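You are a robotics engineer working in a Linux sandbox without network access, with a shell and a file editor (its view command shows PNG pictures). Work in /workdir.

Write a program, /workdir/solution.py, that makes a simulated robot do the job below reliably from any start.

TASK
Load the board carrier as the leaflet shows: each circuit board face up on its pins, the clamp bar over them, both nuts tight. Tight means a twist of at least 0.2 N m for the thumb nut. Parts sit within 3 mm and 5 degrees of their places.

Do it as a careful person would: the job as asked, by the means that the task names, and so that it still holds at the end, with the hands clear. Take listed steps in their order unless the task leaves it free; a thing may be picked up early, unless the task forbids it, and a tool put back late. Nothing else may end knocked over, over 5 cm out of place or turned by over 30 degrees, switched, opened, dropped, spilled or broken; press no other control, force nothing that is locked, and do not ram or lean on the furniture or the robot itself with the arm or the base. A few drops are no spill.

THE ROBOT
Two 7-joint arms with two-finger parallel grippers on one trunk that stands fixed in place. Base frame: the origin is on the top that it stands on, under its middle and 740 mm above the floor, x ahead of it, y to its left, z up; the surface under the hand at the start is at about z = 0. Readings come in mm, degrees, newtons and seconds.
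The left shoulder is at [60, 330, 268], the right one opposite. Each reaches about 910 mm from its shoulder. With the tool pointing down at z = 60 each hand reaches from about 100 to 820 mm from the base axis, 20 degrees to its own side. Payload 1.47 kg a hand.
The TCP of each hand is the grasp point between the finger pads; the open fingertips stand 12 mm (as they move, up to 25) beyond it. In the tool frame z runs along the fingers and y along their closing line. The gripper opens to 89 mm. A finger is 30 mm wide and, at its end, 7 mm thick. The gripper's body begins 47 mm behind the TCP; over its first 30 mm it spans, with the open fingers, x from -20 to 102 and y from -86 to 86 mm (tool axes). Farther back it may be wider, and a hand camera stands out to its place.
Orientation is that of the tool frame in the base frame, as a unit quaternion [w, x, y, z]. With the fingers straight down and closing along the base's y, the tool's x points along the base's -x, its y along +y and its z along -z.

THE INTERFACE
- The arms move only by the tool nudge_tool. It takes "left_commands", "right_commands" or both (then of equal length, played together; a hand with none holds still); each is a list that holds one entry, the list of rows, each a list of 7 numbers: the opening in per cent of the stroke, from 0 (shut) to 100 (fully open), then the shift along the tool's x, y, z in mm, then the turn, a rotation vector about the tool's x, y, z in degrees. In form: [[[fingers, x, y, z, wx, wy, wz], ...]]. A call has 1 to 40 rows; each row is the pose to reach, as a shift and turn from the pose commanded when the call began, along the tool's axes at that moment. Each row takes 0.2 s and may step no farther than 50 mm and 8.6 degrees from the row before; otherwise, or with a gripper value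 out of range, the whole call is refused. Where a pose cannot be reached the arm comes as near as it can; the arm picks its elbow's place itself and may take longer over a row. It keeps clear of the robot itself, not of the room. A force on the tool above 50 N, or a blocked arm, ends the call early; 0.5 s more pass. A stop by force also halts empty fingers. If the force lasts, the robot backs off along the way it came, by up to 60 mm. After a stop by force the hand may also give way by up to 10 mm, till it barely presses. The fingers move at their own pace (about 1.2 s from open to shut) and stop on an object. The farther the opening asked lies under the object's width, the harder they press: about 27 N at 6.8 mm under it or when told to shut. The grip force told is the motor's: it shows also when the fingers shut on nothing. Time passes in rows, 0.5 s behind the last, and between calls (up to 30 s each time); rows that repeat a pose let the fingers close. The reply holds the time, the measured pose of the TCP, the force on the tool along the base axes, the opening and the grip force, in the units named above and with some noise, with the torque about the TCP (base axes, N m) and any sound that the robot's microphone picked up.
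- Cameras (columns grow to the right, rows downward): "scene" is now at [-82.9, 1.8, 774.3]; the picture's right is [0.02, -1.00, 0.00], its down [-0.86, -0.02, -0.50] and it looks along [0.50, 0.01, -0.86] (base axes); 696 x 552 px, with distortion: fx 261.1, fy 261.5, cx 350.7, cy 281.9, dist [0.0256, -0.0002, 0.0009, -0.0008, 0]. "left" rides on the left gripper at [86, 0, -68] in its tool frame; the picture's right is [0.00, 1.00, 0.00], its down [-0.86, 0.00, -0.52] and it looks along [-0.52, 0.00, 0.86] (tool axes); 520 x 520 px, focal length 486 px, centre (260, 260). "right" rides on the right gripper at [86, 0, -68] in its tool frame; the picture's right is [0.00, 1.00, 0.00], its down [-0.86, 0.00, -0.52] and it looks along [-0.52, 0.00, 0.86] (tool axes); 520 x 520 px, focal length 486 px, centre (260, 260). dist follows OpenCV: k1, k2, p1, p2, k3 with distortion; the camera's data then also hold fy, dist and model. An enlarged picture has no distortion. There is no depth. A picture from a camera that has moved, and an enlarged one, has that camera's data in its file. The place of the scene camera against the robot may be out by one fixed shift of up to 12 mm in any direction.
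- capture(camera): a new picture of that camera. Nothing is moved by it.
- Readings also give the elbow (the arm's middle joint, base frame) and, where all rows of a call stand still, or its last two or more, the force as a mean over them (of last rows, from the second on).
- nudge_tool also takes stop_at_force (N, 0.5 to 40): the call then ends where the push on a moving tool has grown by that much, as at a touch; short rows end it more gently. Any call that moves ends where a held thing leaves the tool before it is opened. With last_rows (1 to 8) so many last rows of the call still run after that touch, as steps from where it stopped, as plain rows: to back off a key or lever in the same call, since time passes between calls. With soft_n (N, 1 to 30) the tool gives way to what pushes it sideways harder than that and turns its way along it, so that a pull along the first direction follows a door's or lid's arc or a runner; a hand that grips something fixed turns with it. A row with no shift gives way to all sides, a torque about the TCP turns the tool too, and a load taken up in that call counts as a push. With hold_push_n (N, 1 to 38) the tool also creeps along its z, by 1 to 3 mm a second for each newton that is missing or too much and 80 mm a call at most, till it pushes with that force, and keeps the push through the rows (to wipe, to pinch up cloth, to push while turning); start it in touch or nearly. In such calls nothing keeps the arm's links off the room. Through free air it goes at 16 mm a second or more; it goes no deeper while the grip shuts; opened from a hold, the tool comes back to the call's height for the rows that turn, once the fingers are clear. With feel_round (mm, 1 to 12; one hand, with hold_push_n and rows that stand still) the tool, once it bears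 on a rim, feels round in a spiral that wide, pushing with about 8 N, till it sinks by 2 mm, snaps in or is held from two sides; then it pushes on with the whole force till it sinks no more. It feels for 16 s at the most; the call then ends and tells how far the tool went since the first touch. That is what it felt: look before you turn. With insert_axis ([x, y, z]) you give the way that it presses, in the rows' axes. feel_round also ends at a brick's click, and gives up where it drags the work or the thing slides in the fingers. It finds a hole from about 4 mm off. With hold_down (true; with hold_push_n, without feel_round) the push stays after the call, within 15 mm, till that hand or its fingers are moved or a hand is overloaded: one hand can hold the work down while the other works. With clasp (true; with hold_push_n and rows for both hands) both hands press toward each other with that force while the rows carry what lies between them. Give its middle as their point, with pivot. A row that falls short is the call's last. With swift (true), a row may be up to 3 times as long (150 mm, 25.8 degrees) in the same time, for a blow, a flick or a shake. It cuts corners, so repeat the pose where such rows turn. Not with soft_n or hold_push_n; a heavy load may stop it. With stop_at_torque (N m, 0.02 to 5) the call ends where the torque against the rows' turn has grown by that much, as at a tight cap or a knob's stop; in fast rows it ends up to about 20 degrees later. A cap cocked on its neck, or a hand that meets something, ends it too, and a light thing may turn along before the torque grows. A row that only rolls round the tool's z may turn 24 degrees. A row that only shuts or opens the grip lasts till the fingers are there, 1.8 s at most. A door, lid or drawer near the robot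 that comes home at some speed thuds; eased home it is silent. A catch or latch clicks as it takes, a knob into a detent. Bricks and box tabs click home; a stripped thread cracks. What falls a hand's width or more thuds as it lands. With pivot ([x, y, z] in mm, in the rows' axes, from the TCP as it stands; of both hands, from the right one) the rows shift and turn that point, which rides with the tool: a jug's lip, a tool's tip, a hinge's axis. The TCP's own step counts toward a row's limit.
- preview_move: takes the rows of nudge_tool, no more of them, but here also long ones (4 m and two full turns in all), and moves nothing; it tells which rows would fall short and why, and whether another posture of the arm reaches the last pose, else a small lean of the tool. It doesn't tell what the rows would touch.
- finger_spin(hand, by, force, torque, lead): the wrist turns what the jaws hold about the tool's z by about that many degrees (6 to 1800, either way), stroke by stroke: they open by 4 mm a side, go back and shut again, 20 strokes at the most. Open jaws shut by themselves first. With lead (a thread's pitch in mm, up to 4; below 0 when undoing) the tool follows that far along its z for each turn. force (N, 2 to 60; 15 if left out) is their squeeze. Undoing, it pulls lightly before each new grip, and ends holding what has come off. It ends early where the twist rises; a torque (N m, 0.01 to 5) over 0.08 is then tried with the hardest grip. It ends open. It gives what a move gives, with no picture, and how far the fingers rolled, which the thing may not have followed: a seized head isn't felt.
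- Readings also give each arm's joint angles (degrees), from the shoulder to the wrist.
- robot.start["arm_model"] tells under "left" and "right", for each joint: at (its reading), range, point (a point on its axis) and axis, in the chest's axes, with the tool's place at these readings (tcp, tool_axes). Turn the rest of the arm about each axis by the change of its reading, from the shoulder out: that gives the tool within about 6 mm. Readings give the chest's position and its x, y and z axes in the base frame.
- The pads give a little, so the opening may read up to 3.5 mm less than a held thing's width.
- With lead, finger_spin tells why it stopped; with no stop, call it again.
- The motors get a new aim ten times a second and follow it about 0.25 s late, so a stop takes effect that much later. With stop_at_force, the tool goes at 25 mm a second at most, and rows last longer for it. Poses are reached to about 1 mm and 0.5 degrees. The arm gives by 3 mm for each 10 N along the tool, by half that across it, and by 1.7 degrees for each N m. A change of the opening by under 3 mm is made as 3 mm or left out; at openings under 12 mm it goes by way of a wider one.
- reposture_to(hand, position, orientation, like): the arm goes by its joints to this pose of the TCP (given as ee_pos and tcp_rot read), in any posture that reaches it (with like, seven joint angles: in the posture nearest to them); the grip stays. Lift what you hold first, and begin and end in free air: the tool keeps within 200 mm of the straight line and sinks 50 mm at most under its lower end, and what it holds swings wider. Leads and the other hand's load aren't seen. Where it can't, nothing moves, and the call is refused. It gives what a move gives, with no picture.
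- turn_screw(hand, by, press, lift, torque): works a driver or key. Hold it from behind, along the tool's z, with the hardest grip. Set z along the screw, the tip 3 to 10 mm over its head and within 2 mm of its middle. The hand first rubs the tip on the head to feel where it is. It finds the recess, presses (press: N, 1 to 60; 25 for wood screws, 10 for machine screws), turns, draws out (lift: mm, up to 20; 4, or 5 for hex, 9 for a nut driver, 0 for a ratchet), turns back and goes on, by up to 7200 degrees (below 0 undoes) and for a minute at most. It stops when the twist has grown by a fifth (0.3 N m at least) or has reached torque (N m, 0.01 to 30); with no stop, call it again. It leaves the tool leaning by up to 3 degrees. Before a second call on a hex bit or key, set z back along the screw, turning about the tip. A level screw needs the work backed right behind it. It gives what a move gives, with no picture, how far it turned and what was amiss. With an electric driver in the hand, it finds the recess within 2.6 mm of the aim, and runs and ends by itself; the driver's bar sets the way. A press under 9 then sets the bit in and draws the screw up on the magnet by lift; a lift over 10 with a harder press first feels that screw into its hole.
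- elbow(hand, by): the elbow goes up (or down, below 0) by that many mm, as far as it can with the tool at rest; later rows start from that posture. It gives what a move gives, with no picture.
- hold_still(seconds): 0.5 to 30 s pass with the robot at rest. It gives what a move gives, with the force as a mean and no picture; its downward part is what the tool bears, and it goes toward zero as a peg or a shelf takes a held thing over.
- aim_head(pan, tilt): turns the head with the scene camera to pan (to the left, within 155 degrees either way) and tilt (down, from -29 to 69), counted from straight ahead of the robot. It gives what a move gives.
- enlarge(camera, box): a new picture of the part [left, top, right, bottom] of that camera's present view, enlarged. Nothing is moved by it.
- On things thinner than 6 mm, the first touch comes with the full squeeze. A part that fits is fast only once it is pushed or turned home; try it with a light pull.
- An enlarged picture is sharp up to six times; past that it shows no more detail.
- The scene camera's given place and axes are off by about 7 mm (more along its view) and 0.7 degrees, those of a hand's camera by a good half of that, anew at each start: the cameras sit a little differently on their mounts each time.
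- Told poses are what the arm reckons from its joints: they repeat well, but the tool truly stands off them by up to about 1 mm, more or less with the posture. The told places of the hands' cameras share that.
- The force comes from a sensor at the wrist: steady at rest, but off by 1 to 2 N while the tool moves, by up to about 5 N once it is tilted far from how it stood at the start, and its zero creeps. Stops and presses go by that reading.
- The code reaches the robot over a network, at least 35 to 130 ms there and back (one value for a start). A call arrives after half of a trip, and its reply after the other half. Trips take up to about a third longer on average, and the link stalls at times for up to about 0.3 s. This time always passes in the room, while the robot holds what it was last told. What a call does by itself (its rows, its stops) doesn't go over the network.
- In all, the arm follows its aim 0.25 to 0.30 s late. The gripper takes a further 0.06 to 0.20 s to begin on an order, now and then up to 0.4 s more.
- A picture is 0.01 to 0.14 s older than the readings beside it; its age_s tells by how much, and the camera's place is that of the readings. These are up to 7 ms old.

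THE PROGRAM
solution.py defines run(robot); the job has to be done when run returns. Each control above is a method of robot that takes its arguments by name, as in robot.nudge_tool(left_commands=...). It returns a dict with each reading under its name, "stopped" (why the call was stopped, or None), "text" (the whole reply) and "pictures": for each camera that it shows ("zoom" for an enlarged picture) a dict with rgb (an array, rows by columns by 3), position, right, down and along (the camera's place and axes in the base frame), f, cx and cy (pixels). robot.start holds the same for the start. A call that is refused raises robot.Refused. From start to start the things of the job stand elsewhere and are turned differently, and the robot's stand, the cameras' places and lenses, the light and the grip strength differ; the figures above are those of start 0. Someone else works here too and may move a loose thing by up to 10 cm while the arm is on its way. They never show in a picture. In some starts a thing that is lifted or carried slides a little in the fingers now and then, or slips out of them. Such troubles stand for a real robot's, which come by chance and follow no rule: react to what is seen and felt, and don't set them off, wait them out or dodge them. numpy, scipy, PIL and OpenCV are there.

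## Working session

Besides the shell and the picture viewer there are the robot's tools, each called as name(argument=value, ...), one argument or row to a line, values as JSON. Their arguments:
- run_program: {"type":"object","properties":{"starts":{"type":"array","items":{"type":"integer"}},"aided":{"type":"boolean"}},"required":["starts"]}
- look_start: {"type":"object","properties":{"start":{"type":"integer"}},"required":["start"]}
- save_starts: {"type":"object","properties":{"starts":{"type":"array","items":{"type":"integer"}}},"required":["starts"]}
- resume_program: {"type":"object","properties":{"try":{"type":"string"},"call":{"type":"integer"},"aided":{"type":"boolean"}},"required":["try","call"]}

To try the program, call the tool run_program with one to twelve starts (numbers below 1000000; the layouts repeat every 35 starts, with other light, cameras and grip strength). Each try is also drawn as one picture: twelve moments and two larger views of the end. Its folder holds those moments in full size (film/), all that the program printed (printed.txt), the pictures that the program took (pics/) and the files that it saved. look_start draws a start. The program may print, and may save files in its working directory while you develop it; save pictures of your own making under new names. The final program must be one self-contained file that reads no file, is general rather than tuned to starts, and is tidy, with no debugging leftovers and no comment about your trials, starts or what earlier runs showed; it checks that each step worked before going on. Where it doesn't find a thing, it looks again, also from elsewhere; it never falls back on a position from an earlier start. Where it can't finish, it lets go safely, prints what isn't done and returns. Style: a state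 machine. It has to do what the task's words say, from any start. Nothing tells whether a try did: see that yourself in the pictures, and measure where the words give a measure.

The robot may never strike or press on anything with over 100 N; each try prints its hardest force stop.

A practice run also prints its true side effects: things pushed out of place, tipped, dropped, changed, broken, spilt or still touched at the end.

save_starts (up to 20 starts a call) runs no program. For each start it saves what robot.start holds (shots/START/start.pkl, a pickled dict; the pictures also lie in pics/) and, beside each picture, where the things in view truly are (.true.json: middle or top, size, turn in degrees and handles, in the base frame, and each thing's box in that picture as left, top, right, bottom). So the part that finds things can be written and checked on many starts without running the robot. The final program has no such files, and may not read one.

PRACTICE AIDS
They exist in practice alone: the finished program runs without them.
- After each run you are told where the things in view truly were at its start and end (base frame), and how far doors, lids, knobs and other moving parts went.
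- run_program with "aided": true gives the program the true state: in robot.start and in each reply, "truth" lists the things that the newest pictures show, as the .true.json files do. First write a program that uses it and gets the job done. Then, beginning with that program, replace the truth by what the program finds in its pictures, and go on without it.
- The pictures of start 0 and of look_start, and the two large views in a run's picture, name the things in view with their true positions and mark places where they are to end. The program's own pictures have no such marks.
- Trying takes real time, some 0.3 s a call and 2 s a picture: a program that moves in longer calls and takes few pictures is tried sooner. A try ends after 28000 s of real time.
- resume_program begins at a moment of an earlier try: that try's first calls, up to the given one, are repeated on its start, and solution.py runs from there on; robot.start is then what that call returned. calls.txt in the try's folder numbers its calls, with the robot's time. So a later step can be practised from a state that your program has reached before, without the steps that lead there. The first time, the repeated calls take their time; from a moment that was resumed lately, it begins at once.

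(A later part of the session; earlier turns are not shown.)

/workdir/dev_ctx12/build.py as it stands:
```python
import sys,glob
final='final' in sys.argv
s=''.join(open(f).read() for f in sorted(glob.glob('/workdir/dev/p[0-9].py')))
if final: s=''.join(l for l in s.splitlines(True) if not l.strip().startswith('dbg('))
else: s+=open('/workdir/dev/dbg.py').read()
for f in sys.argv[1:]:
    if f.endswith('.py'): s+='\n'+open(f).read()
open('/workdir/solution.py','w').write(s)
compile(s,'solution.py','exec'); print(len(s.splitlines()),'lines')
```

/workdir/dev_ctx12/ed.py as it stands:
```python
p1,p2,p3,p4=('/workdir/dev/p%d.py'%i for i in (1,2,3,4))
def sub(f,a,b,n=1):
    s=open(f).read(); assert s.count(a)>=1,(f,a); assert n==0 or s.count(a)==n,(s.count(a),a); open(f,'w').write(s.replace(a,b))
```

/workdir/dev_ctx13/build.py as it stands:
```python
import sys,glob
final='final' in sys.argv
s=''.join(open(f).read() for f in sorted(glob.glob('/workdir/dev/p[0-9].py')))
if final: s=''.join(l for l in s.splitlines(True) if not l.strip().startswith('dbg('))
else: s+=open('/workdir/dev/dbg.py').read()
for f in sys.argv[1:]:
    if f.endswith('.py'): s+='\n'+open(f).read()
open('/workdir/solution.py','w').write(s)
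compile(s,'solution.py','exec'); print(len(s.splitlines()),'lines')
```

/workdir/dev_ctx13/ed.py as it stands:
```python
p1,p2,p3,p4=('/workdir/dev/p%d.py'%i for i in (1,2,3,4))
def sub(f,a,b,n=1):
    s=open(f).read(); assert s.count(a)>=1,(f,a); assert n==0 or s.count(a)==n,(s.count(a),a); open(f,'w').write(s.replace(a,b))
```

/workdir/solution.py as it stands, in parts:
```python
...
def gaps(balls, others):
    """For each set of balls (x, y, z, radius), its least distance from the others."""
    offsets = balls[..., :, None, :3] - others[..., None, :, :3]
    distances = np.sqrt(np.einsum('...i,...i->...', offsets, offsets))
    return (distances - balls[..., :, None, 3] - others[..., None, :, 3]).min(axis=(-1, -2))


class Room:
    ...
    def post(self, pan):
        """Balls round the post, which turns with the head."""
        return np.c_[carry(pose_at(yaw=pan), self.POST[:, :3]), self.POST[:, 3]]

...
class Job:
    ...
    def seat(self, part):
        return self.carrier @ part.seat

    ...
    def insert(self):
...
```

```bash
cd /workdir; sed -n 480,911p dev/p4.py
```

```text
    def plan_delivery(self, arm, in_hand, width, goal, near, least=LOWERING_ROOM):
        """The best plan for bringing the part, held thus, over a goal, and the pose it would get there."""
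        choices, load = [], self.part.load(in_hand)
        for pose in self.part.alike(goal):
            plan = arm.plan(visit(pose @ inverse(in_hand), -30), width + PLAY, load, near, least)
            if plan:
                plan.cost += abs(plan.posture[6] - near[6]) / 200
                plan.cost += self.stroke_cost(arm, width, plan.posture) if self.on_stud(goal) else 0
                choices.append((plan, pose))
        return min(choices, key=lambda choice: choice[0].cost, default=(None, None))

    def staging_place(self):
        return raised(self.seat(self.bar), NUT_TALL)

    def grips(self):
        """The grips on the part and their costs, the cheapest first.

        Those that were tried here cost more, and so do all shifts but the best for each yaw and lean.
        """
        part, handling, ground = self.part, self.part.handling, self.ground()
        leans, presses = ([0], []) if self.on_stud(part.place) else (handling.leans, PRESSES)
        tried = [way for way, place in self.tried if apart(place, part.place) < 8]

        def ranked(grips):
            return sorted(((grip.cost + 5 * tried.count(grip.way), grip) for grip in grips), key=itemgetter(0))

        choices = ranked(part.press((yaw, lean, shift)) for yaw in range(0, 360, 15) for lean, shift in presses)
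        for yaw, lean in product(handling.yaws, leans):
            best, *others = ranked(part.grip((yaw, lean, shift), ground) for shift in handling.shifts)
            choices += [best] + [(cost + 2, grip) for cost, grip in others]
        return sorted((choice for choice in choices if choice[0] < np.inf), key=itemgetter(0))

    def onward_cost(self, arm, grip, posture):
        """What it costs to go on with the part from this grip and posture."""
        part = self.part
        if part.handling.flip or not grip.width:
            return 0.0
        if self.on_stud(part.place):
            return self.stroke_cost(arm, grip.width, posture)
        goal = self.staging_place() if part.kind == 'nut' and grip.way[1] else self.seat(part)
        plan, _ = self.plan_delivery(arm, inverse(grip.pose), grip.width, goal, posture)
        return plan.cost if plan else np.inf

    def plan_pick(self):
        """Which arm takes the part, with what grip and by what plan. Dearer grips count only if need be."""
        part, choices, enough = self.part, [], np.inf
        for cost, grip in self.grips():
            if cost > enough:
                break
            grasp = part.place @ grip.pose
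            for arm in self.arms:
                plan = arm.plan(visit(grasp, part.handling.aside), grip.opening)
                onward = self.onward_cost(arm, grip, plan.posture) if plan else np.inf
                if onward < np.inf:
                    effort = apart(grasp, arm.base) / 300 + 0.3 * (arm is not self.arm)
                    choices.append((cost + plan.cost + onward + effort, arm, grip, plan))
                    enough = min(enough, cost + max(plan.cost - 4, onward - 4, 1))
        if not choices:
            raise self.doubt('seems out of reach')
        dbg('print', 'pick', [(round(float(c[0]), 1), c[1].side, c[2].way, round(float(c[2].cost), 1)) for c in sorted(choices, key=itemgetter(0))[:4]])
        return min(choices, key=itemgetter(0))[1:]

    def approach(self):
        """Go over the part and take a close look."""
        part, expected, form = self.part, self.part.place, self.part.form
        if len(self.tried) > MOST_TRIES:
            return State.FINISH
        self.arm, self.grip, plan = self.plan_pick()
        self.tried.append((self.grip.way, expected))
        self.arm.set_opening(self.grip.opening)
        self.arm.travel(plan)
        view = self.arm.look()
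        if not self.sight(view, expected, 25):
            raise self.doubt("isn't where it was")
        if not part.shape.period:
            part.place = pose_at(*part.place[:3, 3], yaw_of(expected))
        part.place = min(part.alike(part.place), key=lambda pose: abs(wrap(yaw_of(pose) - yaw_of(expected))))
        if part.form != form or max(part.off(part.place, expected)) > 12:
            return State.APPROACH
        if part.kind != 'nut' and part.off(part.place, self.seat(part))[0] < 5 and self.is_seated(view):
            return State.VERIFY
        if not self.grip.width:
            return State.DRAG
        planned, self.grip = self.grip, part.grip(self.grip.way, self.ground())
        return State.GRASP if self.grip.cost < planned.cost + 2 else State.APPROACH

    def way_out(self):
        """The shift, over ground that doesn't rise, after which the part lies most freely."""
        part, ground, choices = self.part, self.ground(), []
        under, ring = (carry(part.place, part.shape.underside(margin)) for margin in (0, 18))
        for heading, length in product(range(0, 360, 15), (20, 40)):
            shift = length * turn([0, 0, heading])[:, 0]
            sunk = [np.maximum(ground.depths(under + t * shift), 0).mean() for t in np.linspace(0, 1, 9)]
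            crowding = np.maximum(ground.depths(ring + shift), 0).mean()
            spot = pose_at(*shift) @ level(part.place, SAFE_HEIGHT)
            room = min(120, self.rig.room.clearance(np.r_[spot[:3, 3], 0][None]),
                       *(apart(spot, arm.base) - BASE_RADIUS for arm in self.arms))
            choices.append((3 * max(sunk) + crowding + length / 200 - room / 60, shift))
        dbg('print', 'ways out', [(round(float(c), 2), s.round()) for c, s in sorted(choices, key=itemgetter(0))[:4]])
        return sorted(choices, key=itemgetter(0))[len(self.tried) // 3][1]

    def drag(self):
        """Press on a part that can't be gripped where it lies, and draw it into the open."""
        arm, part, shift = self.arm, self.part, pose_at(*self.way_out())
        edge, middle = (part.place @ part.press(way).pose for way in (self.grip.way, (*self.grip.way[:2], 0)))
        arm.set_opening(0)
        arm.glide(raised(edge, 8))
        arm.move(raised(middle, 8), 1)      # as far as the robot's own body lets it
        if not arm.move(raised(arm.aim, -22), 2, stop_at_force=4):
            raise self.doubt("isn't felt")
        arm.move(raised(arm.aim, -1.5))
        arm.move(shift @ arm.aim, 4, stop_at_force=15)
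        arm.rise(SAFE_HEIGHT)
        part.place, part.seen, self.unsearched = shift @ part.place, False, []
        return State.HUNT

    def grasp(self):
        arm, part, grip, handling = self.arm, self.part, self.grip, self.part.handling
        grasp = part.place @ grip.pose
        arm.glide(grasp @ pose_at(z=-24))
        if arm.move(grasp @ pose_at(z=2.5 * grip.grounded), 3, stop_at_force=4):
            arm.move(raised(arm.aim, -2))   # so that the tips stay down as they close
        view = arm.look()
        sighting = fit(part.shape, part.place, [view], handling.lying, 4.0)
        dbg('fit', 'between', part.shape, sighting, view)
        if sighting.score < handling.fair or part.off(sighting.pose, part.place)[0] > 4:
            raise Setback(f'the {part.name} has been moved')
        self.in_hand = inverse(arm.pose) @ part.place
        self.in_hand[1, 3] = 0
        corners = carry(inverse(self.in_hand), [(x, 0, tip_reach(grip.width)) for x in (-15, 15)])
        dbg('print', 'bite', -corners[:, 2].min())
        if -corners[:, 2].min() < handling.least - 2:
            raise Setback(f"the fingers can't get down beside the {part.name}")
        self.squeeze()
        self.unsearched = []
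        if self.on_stud(part.place):
            return State.WIND
        arm.load = part.load(self.in_hand)
        if arm.move(raised(arm.aim, 14), 5, stop_at_force=30 if grip.grounded else 7):
            arm.load = arm.load[:0]
            raise Setback(f"the {part.name} doesn't come free")
        arm.glide(arm.aim @ pose_at(z=12 - LOOK_HEIGHT), 12)
        if handling.flip:
            return State.TURN_OVER
        return State.STAGE if part.kind == 'nut' and tilt_of(self.in_hand) > 3 else State.CARRY

    def is_gripped(self):
        return abs(self.arm.opening - self.grip.width) < 4

    def squeeze(self):
        self.free_twist = self.arm.reading('ft_torque')[2]
        self.arm.set_opening(self.grip.width - PLAY)
        if not self.is_gripped():
            raise Setback(f"the {self.part.name} isn't between the fingers")

    def let_go(self):
        self.arm.set_opening(self.grip.opening)
        self.arm.load = self.arm.load[:0]
        self.arm.glide(self.arm.aim @ pose_at(z=-LOOK_HEIGHT))

    # ------------------------------------------------------------ fitting

    def bring(self, goal):
        """Carry the part over a goal. Gives the pose that it is to get there."""
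        arm, least = self.arm, LOWERING_ROOM - 2    # the hold is never quite the planned one
        plan, pose = self.plan_delivery(arm, self.in_hand, self.grip.width, goal, arm.posture, least)
        if plan is None:
            raise Setback(f"the {self.part.name} can't be brought to its place")
        arm.travel(plan)
        return pose

    def lower(self, goal, entry):
        """Lower the held part to a goal till it touches. Gives how far over the goal it stays."""
        target = goal @ inverse(self.in_hand)
        self.arm.glide(raised(target, entry + 4))
        self.arm.move(raised(target, -2.5), 1.5, stop_at_force=5)
        if not self.is_gripped():
            raise Setback(f'the {self.part.name} has slipped out')
        height = (self.arm.pose @ self.in_hand)[2, 3] - goal[2, 3]
        dbg('print', 'height', height)
        return height

    def measure_hold(self, view):
        """See how the part now sits in the fingers."""
        part, held = self.part, None
        unusual = self.grip.grounded or self.grip.endwise
        for slide, reach in product([0] if part.kind == 'bar' else [0, 5, -5, 10, -10], (1.8, 4.0, 9.0)):
            start = self.arm.pose @ pose_at(x=slide) @ self.in_hand
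            sighting = fit(part.shape, start, [view], ANYHOW if unusual else part.handling.gripped, reach)
            if held is None or sighting.score > held.score + 0.04:
                held = sighting
        dbg('fit', 'held', part.shape, held, view)
        dbg('print', 'slid', as_step(inverse(self.arm.pose @ self.in_hand) @ held.pose))
        if held.score < HELD or not self.is_gripped():
            raise Setback(f"the {part.name} isn't seen in the hand")
        self.in_hand = inverse(self.arm.pose) @ held.pose
        view.hide(carry(held.pose, part.shape.corners(2)))

    def measure_carrier(self, view):
        sighting = fit(self.carrier_shape(), self.carrier, [view], RESTING, 6.0)
        dbg('fit', 'carrier', self.carrier_shape(), sighting, view)
        if sighting.score < 0.55:
            raise Setback("the carrier isn't where it was")
        self.carrier = level(sighting.pose, sighting.pose[2, 3])

    def carry(self):
        self.bring(self.seat(self.part))
        return State.INSERT

    def insert(self):
        arm, part = self.arm, self.part
        view = arm.look()
        self.measure_hold(view)
        self.measure_carrier(view)
        if part.kind == 'nut' and (tilt_of(self.in_hand) > 4 or abs(self.in_hand[0, 3]) > 2):
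            return State.STAGE
        heading = yaw_of(arm.pose @ self.in_hand)
        seat = min(part.alike(self.seat(part)), key=lambda pose: abs(wrap(yaw_of(pose) - heading)))
        height = self.lower(seat, part.handling.entry)
        if part.kind == 'nut':
            if not 1.5 < height < part.handling.entry + 2.5:
                raise Setback(f"the {part.name} doesn't find its stud")
            arm.move(raised(arm.aim, -0.8))
            part.place, arm.load = raised(seat, height), arm.load[:0]
            return State.WIND
        # Held by its ends, a board stops with a finger on its pad, and slides down its pins by itself.
        enough = part.handling.entry + 2 if self.grip.endwise else SEATED
        if height > enough:
            self.measure_hold(arm.look())
            height = (arm.pose @ self.in_hand)[2, 3] - seat[2, 3]
        for x, y, yaw in FEELS:
            if height > enough:
                height = self.lower(seat @ pose_at(x, y, 0, yaw), height - 2)
        if height > (BAR_THREADED if part is self.bar else enough):
            raise Setback(f"the {part.name} doesn't go down")
        self.let_go()
        part.place = seat
        return State.VERIFY

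    def set_down(self, goal):
        pose = self.bring(goal)
        self.lower(pose, 8)
        self.let_go()
        self.part.place = pose

    def stage(self):
        """Set a nut that is held askew down on the bar, to take it again upright."""
        self.set_down(self.staging_place())
        return State.APPROACH

    def clear_spots(self):
        """The poses on the bench in which there is room for the part, the nearest first."""
        ground, (_, _, right, left) = self.ground(), self.bench()
        patch = self.part.shape.underside(28)[::3] * (1, 1, 0) + (0, 0, 2)
        spots = [pose_at(x, y, 0, yaw) for x, y, yaw in product(
            range(200, 640, 40), np.arange(right + 120, left - 80, 40), range(0, 360, 45))]
        for spot in sorted(spots, key=lambda spot: apart(spot, self.arm.aim)):
            points = carry(spot, patch)
            if ground.depths(points).max() < 0 < self.rig.room.clearance(np.c_[points, np.full(len(points), 30)]):
                yield spot

    def plan_tipping(self):
        """Where the hand tips the held part over, just above a clear spot, and the plan for getting there."""
        arm, part, choices = self.arm, self.part, []
        spots = list(islice(self.clear_spots(), 160)) + (part.alike(level(part.home, 0)) if part is self.bar else [])
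        roll, lean = part.handling.flip
        for spot, side in product(spots, {roll, -roll}):
            leaning = FINGERS_DOWN @ turned([side, lean, 0])
            held = leaning @ self.in_hand
            height = max(-carry(held, part.shape.corners())[:, 2].min(), 20)
            for gap in (-2, 8, 18, 30):
                pose = spot @ pose_at(*-held[:2, 3], height + gap) @ leaning
                plan = arm.plan([raised(pose, LOOK_HEIGHT), pose], STROKE, arm.load)
                if plan:
                    way = min(arm.way_cost([arm.posture, plan.posture]), 30)
                    choices.append((plan.cost + way + gap + apart(pose, arm.aim) / 150, plan, pose))
                    break
        if not choices:
            raise Setback(f'there is no room to turn the {part.name} over')
        dbg('print', 'tipping', [(round(float(c[0]), 1), round(c[1].cost, 1), c[2][:3, 3].round(), c[1].posture.round()) for c in sorted(choices, key=itemgetter(0))[:3]])
        return sorted(choices, key=itemgetter(0))[self.setbacks % len(choices)][1:]

    def turn_over(self):
        """Tip a part that lies the wrong way over, by leaning the hand far, and let it go."""
        arm, part = self.arm, self.part
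        plan, pose = self.plan_tipping()
        arm.travel(plan)
        arm.glide(raised(pose, 16))
        arm.move(pose, 2, stop_at_force=4)
        part.place, part.seen = level(arm.pose @ self.in_hand, HANDLING[part.kind].tops[0]), False
        arm.set_opening(self.grip.opening + PLAY)
        arm.load = arm.load[:0]
        arm.glide(raised(arm.aim @ pose_at(z=-20), 3))
        arm.rise(SAFE_HEIGHT)
        return State.HUNT

    def is_seated(self, view):
        part = self.part
        sighting = fit(part.shape, part.place, [view], part.handling.lying, 6.0)
        if sighting.score > part.handling.fair:
            view = view.without([carry(sighting.pose, part.shape.corners(2))])
        self.measure_carrier(view)
        distance, angle = part.off(sighting.pose, self.seat(part))
        dbg('fit', 'placed', part.shape, sighting, view)
        dbg('print', 'placed', distance, angle, sighting.pose[2, 3] - self.seat(part)[2, 3])
        leeway = 2.5 if part.tight else {'nut': 3.5, 'bar': 6.0}.get(part.kind, 2.5)
        return sighting.score > part.handling.fair and angle < 3.5 and distance < leeway

    def verify(self):
        if not self.is_seated(self.arm.look()):
            self.part.tight = False
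            raise Setback(f"the {self.part.name} isn't in its seat")
        self.part.done, self.setbacks = True, 0
        self.misses, self.unsearched, self.tried = [], [], []
        return State.CHOOSE

    # ------------------------------------------------------------ the nuts

    def regrip(self):
        """Open, roll back as far as there is room, and take the nut again."""
        arm, opening = self.arm, self.grip.opening
        arm.set_opening(opening)
        back = arm.free_roll(-1, opening, arm.posture)
        if back < 10 or arm.roll(-back)[1]:
            raise Setback(f'there is no room to turn the {self.part.name}')
        self.squeeze()

    def screw(self, limit, target):
        """Turn the nut on, by `limit` degrees at most, till its twist reaches the target.

        Strokes are long while it runs free and short once it bears. Fingers that ride up over its lobes may
        stop under an ample twist; under one that is only firm they go on, since the next lobes add to it.
        Gives the angle gone till it was firm, and whether the nut got there.
        """
        arm, gone, bearing_till = self.arm, 0.0, 25.0 * self.part.done
        twists, narrowest, firm_at = [], arm.opening, np.inf
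        while gone < limit - 1:
            room = min(arm.free_roll(1, self.grip.opening, arm.posture), limit - gone)
            if room < min(15, limit - gone):
                self.regrip()
                narrowest = arm.opening
                continue
            if gone < bearing_till:
                angle, stopped = arm.roll(min(room, 6), PITCH)
            else:
                angle, stopped = arm.roll(room, PITCH, stop_at_torque=SNUG)
            if not self.is_gripped():
                raise Setback(f'the {self.part.name} has left the fingers')
            gone += max(angle, 1)
            twists.append(arm.reading('ft_torque')[2] - self.free_twist)
            narrowest = min(narrowest, arm.opening)
            if twists[-1] > FIRM:
                firm_at = min(firm_at, gone)
            peak, enough = max(twists[-5:]), FIRM if gone > firm_at + TWO_LOBES else AMPLE
            if twists[-1] >= target or (arm.opening > narrowest + 1 and peak > enough):
                self.part.twist = peak
                return min(gone, firm_at), True
            if stopped or twists[-1] > SNUG / 2:
                bearing_till = gone + 25
        return gone, False

    def wind(self):
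        """Start the first nut, run the second one down, then tighten the two in turn."""
        nut, other = self.part, self.nuts[self.part is self.nuts[0]]
        turns_left = (nut.place[2, 3] - self.seat(nut)[2, 3]) / PITCH
        if not other.done:
            # A nut that is run down alone levers the bar off the other stud.
            self.screw(360 * min(4.5, turns_left - 1.5), SNUG)
        else:
            gone, home = self.screw(360 * (turns_left + 3), TIGHT if nut.done else SNUG)
            dbg('print', 'wound', gone, home)
            if not home:
                raise Setback(f"the {nut.name} doesn't get tight")
            nut.tight, other.tight = nut.done, other.tight and gone < 75
        nut.place = self.arm.pose @ self.in_hand
        self.let_go()
        return State.VERIFY

    # ------------------------------------------------------------ when something goes wrong

    def is_carrying(self):
        return self.arm is not None and len(self.arm.load) > 0 and self.is_gripped()

    def withdraw(self):
        """Take the hand up, open unless it still carries the part."""
        arm = self.arm
        if not self.is_carrying():
            if len(arm.load):
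                self.part.place = level(arm.pose @ self.in_hand, self.part.handling.tops[0])
                self.part.seen = False
                arm.load = arm.load[:0]
            if self.grip and arm.opening < self.grip.opening - 2:
                arm.set_opening(self.grip.opening)
        arm.rise(SAFE_HEIGHT)

    def recover(self):
        if self.arm:
            self.withdraw()
        if self.is_carrying() and self.setbacks % 2:
            return State.TURN_OVER if self.part.handling.flip else State.CARRY
        if self.is_carrying():
            return State.PUT_BACK
        return State.APPROACH if self.part and self.part.seen and self.setbacks % 3 else State.SURVEY

    def put_back(self):
        """Set the part down where it was taken or where it first lay, else on a clear spot."""
        arm, part = self.arm, self.part
        goals = [place for place in (part.place, part.home) if tilt_of(place) < 3]
        goals += [level(spot, part.shape.size[2]) for spot in islice(self.clear_spots(), 160)]
        self.set_down(next((goal for goal in goals if self.plan_delivery(
            arm, self.in_hand, self.grip.width, goal, arm.posture)[0]), part.home))
        self.reviewed = False
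        return State.SURVEY

    def finish(self):
        """Set down what is still held, take the hands away and tell what isn't done."""
        steps = [self.withdraw] if self.arm else []
        steps += [self.put_back] if self.is_carrying() else []
        for step in steps + [arm.park for arm in self.arms]:
            try:
                step()
            except Setback as setback:
                print(f'finish: {setback}')
        undone = [f"the {part.name} isn't in place" for part in self.parts if not part.done]
        undone += [f"the {nut.name} isn't tight" for nut in self.nuts if nut.done and not nut.tight]
        twists = ' and '.join(f'{nut.twist:.2f}' for nut in self.nuts)
        print('Not done: ' + '; '.join(undone) if undone else f'The carrier is loaded; the nuts took {twists} N m.')


def run(robot):
    Job(robot).run()
```

```bash
cd /workdir; grep -n "pan" dev/p*.py; cat dev/t_dry.py
```

```text
dev/p3.py:63:        span = times(link.transpose(0, 2, 1), shoulder - carry(hand, flange)) - (wrist - flange)
dev/p3.py:64:        cosine = (upper @ upper + fore @ fore - np.sum(span ** 2, 1)) / (
dev/p3.py:69:        sine = -span[:, 1] / (folded[:, 0] + 1e-9)
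dev/p3.py:72:        pitch = wrap(np.degrees(np.arctan2(rolled[:, 0], rolled[:, 2]) - np.arctan2(span[:, 0], span[:, 2])))
dev/p3.py:97:        self.cabinet, self.leaflet, self.carrier, self.pan = NARROW_ROOM, None, None, 3.0
dev/p3.py:99:    def post(self, pan):
dev/p3.py:101:        return np.c_[carry(pose_at(yaw=pan), self.POST[:, :3]), self.POST[:, 3]]
dev/p3.py:112:        return np.minimum((distance - radii).min(axis=-1), gaps(balls, self.post(self.pan)))
dev/p4.py:258:            self.rig.call('aim_head', pan=room.pan, tilt=60 + 4 * (self.setbacks % 3))
dev/p4.py:275:        """Choose another pan if the post's bracket would be in the way of turning a nut."""
dev/p4.py:278:        pan = next((pan for pan in (room.pan, 20, -20, 35, -35) if gaps(studs, room.post(pan)) > 54), room.pan)
dev/p4.py:279:        changed, room.pan = pan != room.pan, pan
import sys; sys.path.insert(0,'/workdir/dev')
import load
from load import *
from types import SimpleNamespace as NS
EDGE={}
class Fake:
    class Refused(Exception): pass
    def __init__(s,n):
        s.start=pk(f'/workdir/shots/{n}/start.pkl'); s.r=dict(s.start); s.minroom=99; s.nrolls=0; s.ngo=0
    def set(s,side,q,pose):
        s.r=dict(s.r); s.r[side+'_joint angles']=list(q); s.r[side+'_ee_pos']=list(pose[:3,3]); s.r[side+'_tcp_rot']=list(np.roll(Rotation.from_matrix(pose[:3,:3]).as_quat(),1)); s.r['stopped']=None
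    def reposture_to(s,hand,position,like,orientation):
        a=s.job.rig.arms[hand]; s.set(hand,like,a.chain.forward(np.array([like]))[0][0]); s.ngo+=1; return s.r
    def hold_still(s,seconds): s.r['stopped']=None; return s.r
    def aim_head(s,**k): s.r['stopped']=None; return s.r
    def nudge_tool(s,left_commands=None,right_commands=None,**k):
        side='left' if left_commands else 'right'; rows=(left_commands or right_commands)[0]; a=s.job.rig.arms[side]
        assert len(rows)<=40
        row=np.array(rows[-1]); pose=a.pose@stepped(np.eye(4),row[1:]); q=a.posture.copy()
        if np.abs(row[1:]).max()>0:
            if abs(row[6])>3 and np.abs(row[[1,2,4,5]]).max()==0: q[6]-=a.out*row[6]; s.nrolls+=1
            else:
                Q=a.chain.postures(pose)
                if not len(Q): print('   !! unreachable',pose[:3,3])
                else:
                    d=np.abs(Q-q)@np.array([.3,1,.3,1,1,1,1]); q=Q[d.argmin()]
                    if d.min()>70: print('   !! jump',d.min(),a.posture,q)
            room=a.clearance(q[None],a.opening,a.load,a.other.posture)[0][0]
            if room<5: print('   !! room',room,s.job.part.name,pose[:3,3])
            s.minroom=min(s.minroom,room)
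        s.set(side,q,pose); s.r[side+'_opening']=row[0]*.89; return s.r
class Dry(Job):
    def survey(s):
        if s.carrier is None:
            T=s.T; c=[t for t in T if 'carrier' in t['name']][0]; s.carrier=pose_at(*c['centre'][:2],PLATE_TOP,c['yaw'])
            l=[t for t in T if 'leaflet' in t['name']][0]
            s.rig.room.leaflet=pose_at(*l['centre'][:2],0,l['yaw'])@pose_at(y=-96)@turned([60,0,0])
            left=s.rig.arms['left']; s.rig.room.cabinet=max(480,(left.balls(left.posture)@(0,1,0,1)).max()+15)
            for a in s.arms: a.park()
            s.turn_post_away(); s.note.append('pan%d'%s.rig.room.pan)
            rest=[t for t in T if 'rest' in t['name']]
            s.rig.room.cabinet=max(485,max(t['centre'][1] for t in rest)+200)
            for a in s.arms[::-1]:
                plans=[]
                for yaw in range(0,360,20): plans+=filter(None,[a.plan([pose_at(*s.carrier[:2,3],165,yaw)@FINGERS_DOWN@pose_at(x=70)],STROKE)])
                plans=sorted((p for p in plans if p.cost<4),key=lambda p:p.posture[6])
                if len(plans)<8: print('   !! calib',a.side,len(plans))
                for i in np.linspace(0,len(plans)-1,4).round().astype(int): a.travel(plans[i])
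            for p in s.parts: p.place=pose_at(y=400*p.side)@s.seat(p)
            s.rig.room.carrier=s.carrier
            for kind in {p.kind for p in s.parts}:
                P=[pose_at(*t['centre'][:2],HANDLING[kind].tops[0],t['yaw']) for t in T if kind in t['name']]
                parts=[p for p in s.parts if p.kind==kind]
                if len(P)<len(parts):
                    if kind=='nut': P.append(pose_at(180,-470,18))
                    else:
                        r=max(rest,key=lambda t:t['centre'][1]) if kind!='narrow' else min(rest,key=lambda t:t['centre'][1])
                        off={'small':(-42,-48,0),'large':(42,-48,180),'narrow':(42,-48,180)}[kind]
                        P.append(pose_at(*r['centre'][:2],16.6,r['yaw'])@pose_at(off[0],off[1],0,off[2]))
                for i,j in zip(*linear_sum_assignment([[apart(p.place,x) for x in P] for p in parts])): parts[i].note(P[j],kind)
        for a in s.arms: a.park()
        return State.CHOOSE
    def review(s):
        s.survey(); s.reviewed=True; return State.CHOOSE
    def sight(s,view,near,radius): return True
    def is_gripped(s): return True
    def is_seated(s,view): return True
    def measure_hold(s,v): pass
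    def measure_carrier(s,v): pass
    def lower(s,goal,entry):
        h=6.3 if s.part.kind=='nut' and entry!=8 else 0
        t=goal@inverse(s.in_hand); s.arm.glide(raised(t,entry+4)); s.arm.glide(raised(t,h)); return h
    def screw(s,limit,target):
        a=s.arm; s.note.append('arc %d/%d'%(a.free_roll(1,35,a.posture),a.free_roll(1,35,a.posture)+a.free_roll(-1,35,a.posture)))
        Job.screw(s,min(limit,400),target); a.glide(raised(a.aim,min(0,s.seat(s.part)[2,3]+1-(a.pose@s.in_hand)[2,3]))); return 10,1
Arm.look=lambda s:None
load.fit=lambda shape,pose,*a:Sighting(pose,1,1)
def dbg2(what,*a):
    if what=='print' and a[0]=='pick': J.note.append('%s%.1f%s'%(a[1][0][1][0].upper(),a[1][0][0],'/%d,%d,%d'%a[1][0][2] if a[1][0][2][1] or a[1][0][2][2] or (J.part in J.boards and a[1][0][2][0]%180==0) else ''))
    if what=='state' and a[0].name=='STAGE': J.note.append('STAGE')
load.dbg=dbg2
for n in map(int,sys.argv[1:]):
    t0=time.time(); f=Fake(n); J=f.job=Dry(f); J.T=truth(n); J.note=[]
    print('== %d'%n,end=' '); J.run(); print('   ',' '.join(J.note),'| room %.0f go %d cab %.0f %.0fs'%(f.minroom,f.ngo,J.rig.room.cabinet,time.time()-t0),flush=True)
```

```bash
cd /workdir; grep -n "NARROW_ROOM" dev/p*.py | head; sed -n 80,112p dev/p3.py; sed -n 1,30p dev/p3.py
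```

```text
dev/p3.py:8:NARROW_ROOM = 480.0     # how far to the left the arms go as long as the bench's edge isn't known
dev/p3.py:97:        self.cabinet, self.leaflet, self.carrier, self.pan = NARROW_ROOM, None, None, 3.0
        return found[inside & np.tile((np.abs(cosine) < 0.97) & (np.abs(sine) < 0.9), 2)]


def gaps(balls, others):
    """For each set of balls (x, y, z, radius), its least distance from the others."""
    offsets = balls[..., :, None, :3] - others[..., None, :, :3]
    distances = np.sqrt(np.einsum('...i,...i->...', offsets, offsets))
    return (distances - balls[..., :, None, 3] - others[..., None, :, 3]).min(axis=(-1, -2))


class Room:
    """What the arms must keep off: the cabinet, the back wall, the leaflet and the head's post."""
    POST = np.array([(0, 0, 20, 54), (0, 0, 60, 45), (-40, 0, 100, 30), (-80, 0, 105, 35), (-110, 0, 774, 100)]
                    + [(x, y, 97, 12) for x in (10, 28, 45, 62) for y in (-15, 15)]
                    + [(22 - z / 4, 0, z, 26) for z in range(125, 700, 40)], float)

    def __init__(self):
        self.cabinet, self.leaflet, self.carrier, self.pan = NARROW_ROOM, None, None, 3.0

    def post(self, pan):
        """Balls round the post, which turns with the head."""
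        return np.c_[carry(pose_at(yaw=pan), self.POST[:, :3]), self.POST[:, 3]]

    def clearance(self, balls):
        places, radii = balls[..., :3], balls[..., 3]
        distance = np.minimum(self.cabinet - places[..., 1], BENCH_FAR - places[..., 0])
        if self.leaflet is not None:
            face = carry(inverse(self.leaflet), places)
            behind = carry(inverse(level(self.leaflet, 0)), places)[..., 1] - LEAFLET_DEEP
            off = np.maximum.reduce([face[..., 2], behind, places[..., 2] - LEAFLET_TALL])
            beside = np.abs(face[..., 0]) - LEAFLET_WIDE / 2
            distance = np.minimum(distance, np.hypot(np.maximum(off, 0), np.maximum(beside, 0)))
        return np.minimum((distance - radii).min(axis=-1), gaps(balls, self.post(self.pan)))


# ---------------------------------------------------------------- the arms and the room

PARKED = np.array([70.0, 0.0, -60.0, 75.0, 0.0, 105.0, 0.0])
STROKE = 89.0
BASE_RADIUS = 74.0
NARROW_ROOM = 480.0     # how far to the left the arms go as long as the bench's edge isn't known
LEAST_ROOM = 6.0
ROLL_LIMIT = 155.0


class Setback(Exception):
    """A step didn't work."""


def tip_reach(opening):
    """How far the fingertips stand beyond the TCP."""
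    return float(np.interp(opening, [0, 27, 34, 41, 50, 58, 67, 89],
                           [24.2, 25.0, 24.6, 24.1, 22.7, 21.3, 19.4, 12.3]))


def spins(axis, angles):
    return Rotation.from_rotvec(np.outer(angles, axis), degrees=True).as_matrix()


def times(matrices, vectors):
    return np.einsum('...ij,...j->...i', matrices, vectors)
```

```bash
cd /workdir; python - <<'E'
import sys; sys.path.insert(0,'/workdir/dev')
from ed import *
sub(p4, '''        """Choose another pan if the post's bracket would be in the way of turning a nut."""
        room = self.rig.room
        studs = np.array([(*self.seat(nut)[:2, 3], 97, 0) for nut in self.nuts])
        pan = next((pan for pan in (room.pan, 20, -20, 35, -35) if gaps(studs, room.post(pan)) > 54), room.pan)
        changed, room.pan = pan != room.pan, pan
        return changed
''', '''        """Choose a roomier pan, once, if the post's bracket would be in the way of turning a nut."""
        room = self.rig.room
        if room.pan != PANS[0]:
            return False
        studs = np.array([(*self.seat(nut)[:2, 3], 97, 0) for nut in self.nuts])
        room.pan = max(PANS, key=lambda pan: min(gaps(studs, room.post(pan)), STUD_ROOM))
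        return room.pan != PANS[0]
''')
sub(p3, "NARROW_ROOM, None, None, 3.0", "NARROW_ROOM, None, None, PANS[0]")
sub(p3, "LEAST_ROOM = 6.0\n", "LEAST_ROOM = 6.0\nSTUD_ROOM = 54.0        # what a hand needs round a stud to turn its nut freely\nPANS = (3, 20, -20, 35, -35)    # of the head, in the order of preference\n")
E
python dev/build.py final && python dev/lint.py; grep -n "STUD_ROOM\|PANS" solution.py; python dev/build.py; (timeout 300 python dev/t_dry.py 9 & timeout 300 python dev/t_dry.py 26 & timeout 300 python dev/t_dry.py 22 & wait); python dev/build.py final && python dev/lint.py
```

```text
1877 lines
unused local outline camera
False 1877
609:STUD_ROOM = 54.0        # what a hand needs round a stud to turn its nut freely
610:PANS = (3, 20, -20, 35, -35)    # of the head, in the order of preference
698:        self.cabinet, self.leaflet, self.carrier, self.pan = NARROW_ROOM, None, None, PANS[0]
1263:        if room.pan != PANS[0]:
1266:        room.pan = max(PANS, key=lambda pan: min(gaps(studs, room.post(pan)), STUD_ROOM))
1267:        return room.pan != PANS[0]
1980 lines
== 22 The carrier is loaded; the nuts took 0.00 and 0.00 N m.
    pan3 L2.7 L3.2 L3.3 L6.4 L3.4 R11.3/90,-15,0 L2.7 R5.2 R3.4 R-0.9 arc 260/305 L8.4 arc 275/310 R-0.9 arc 285/310 R0.6 arc 95/260 | room 9 go 53 cab 485 17s
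== 9 The carrier is loaded; the nuts took 0.00 and 0.00 N m.
    pan35 L2.4 R3.2 R3.9 L2.4 R3.4 R3.4 R3.3 R7.3/180,0,0 L4.7 L-0.2 arc 280/305 R3.3 arc 180/205 R-1.1 arc 290/305 L1.5 arc 80/145 | room 6 go 49 cab 485 20s
== 26 The carrier is loaded; the nuts took 0.00 and 0.00 N m.
    pan3 L2.1 L2.9 R3.3 L2.0 R2.4 L3.4 R2.8 R8.0/180,0,0 R3.4 L-0.6 arc 270/305 R6.0/120,-15,0 STAGE R1.7 arc 25/60 R-0.9 arc 270/305 L0.0 arc 85/170 | room 6 go 54 cab 485 24s
1877 lines
unused local outline camera
False 1877
```

```bash
cd /workdir; cp solution.py final_candidate3.py; cp -r dev dev_ctx14
```

```text
(no output)
```

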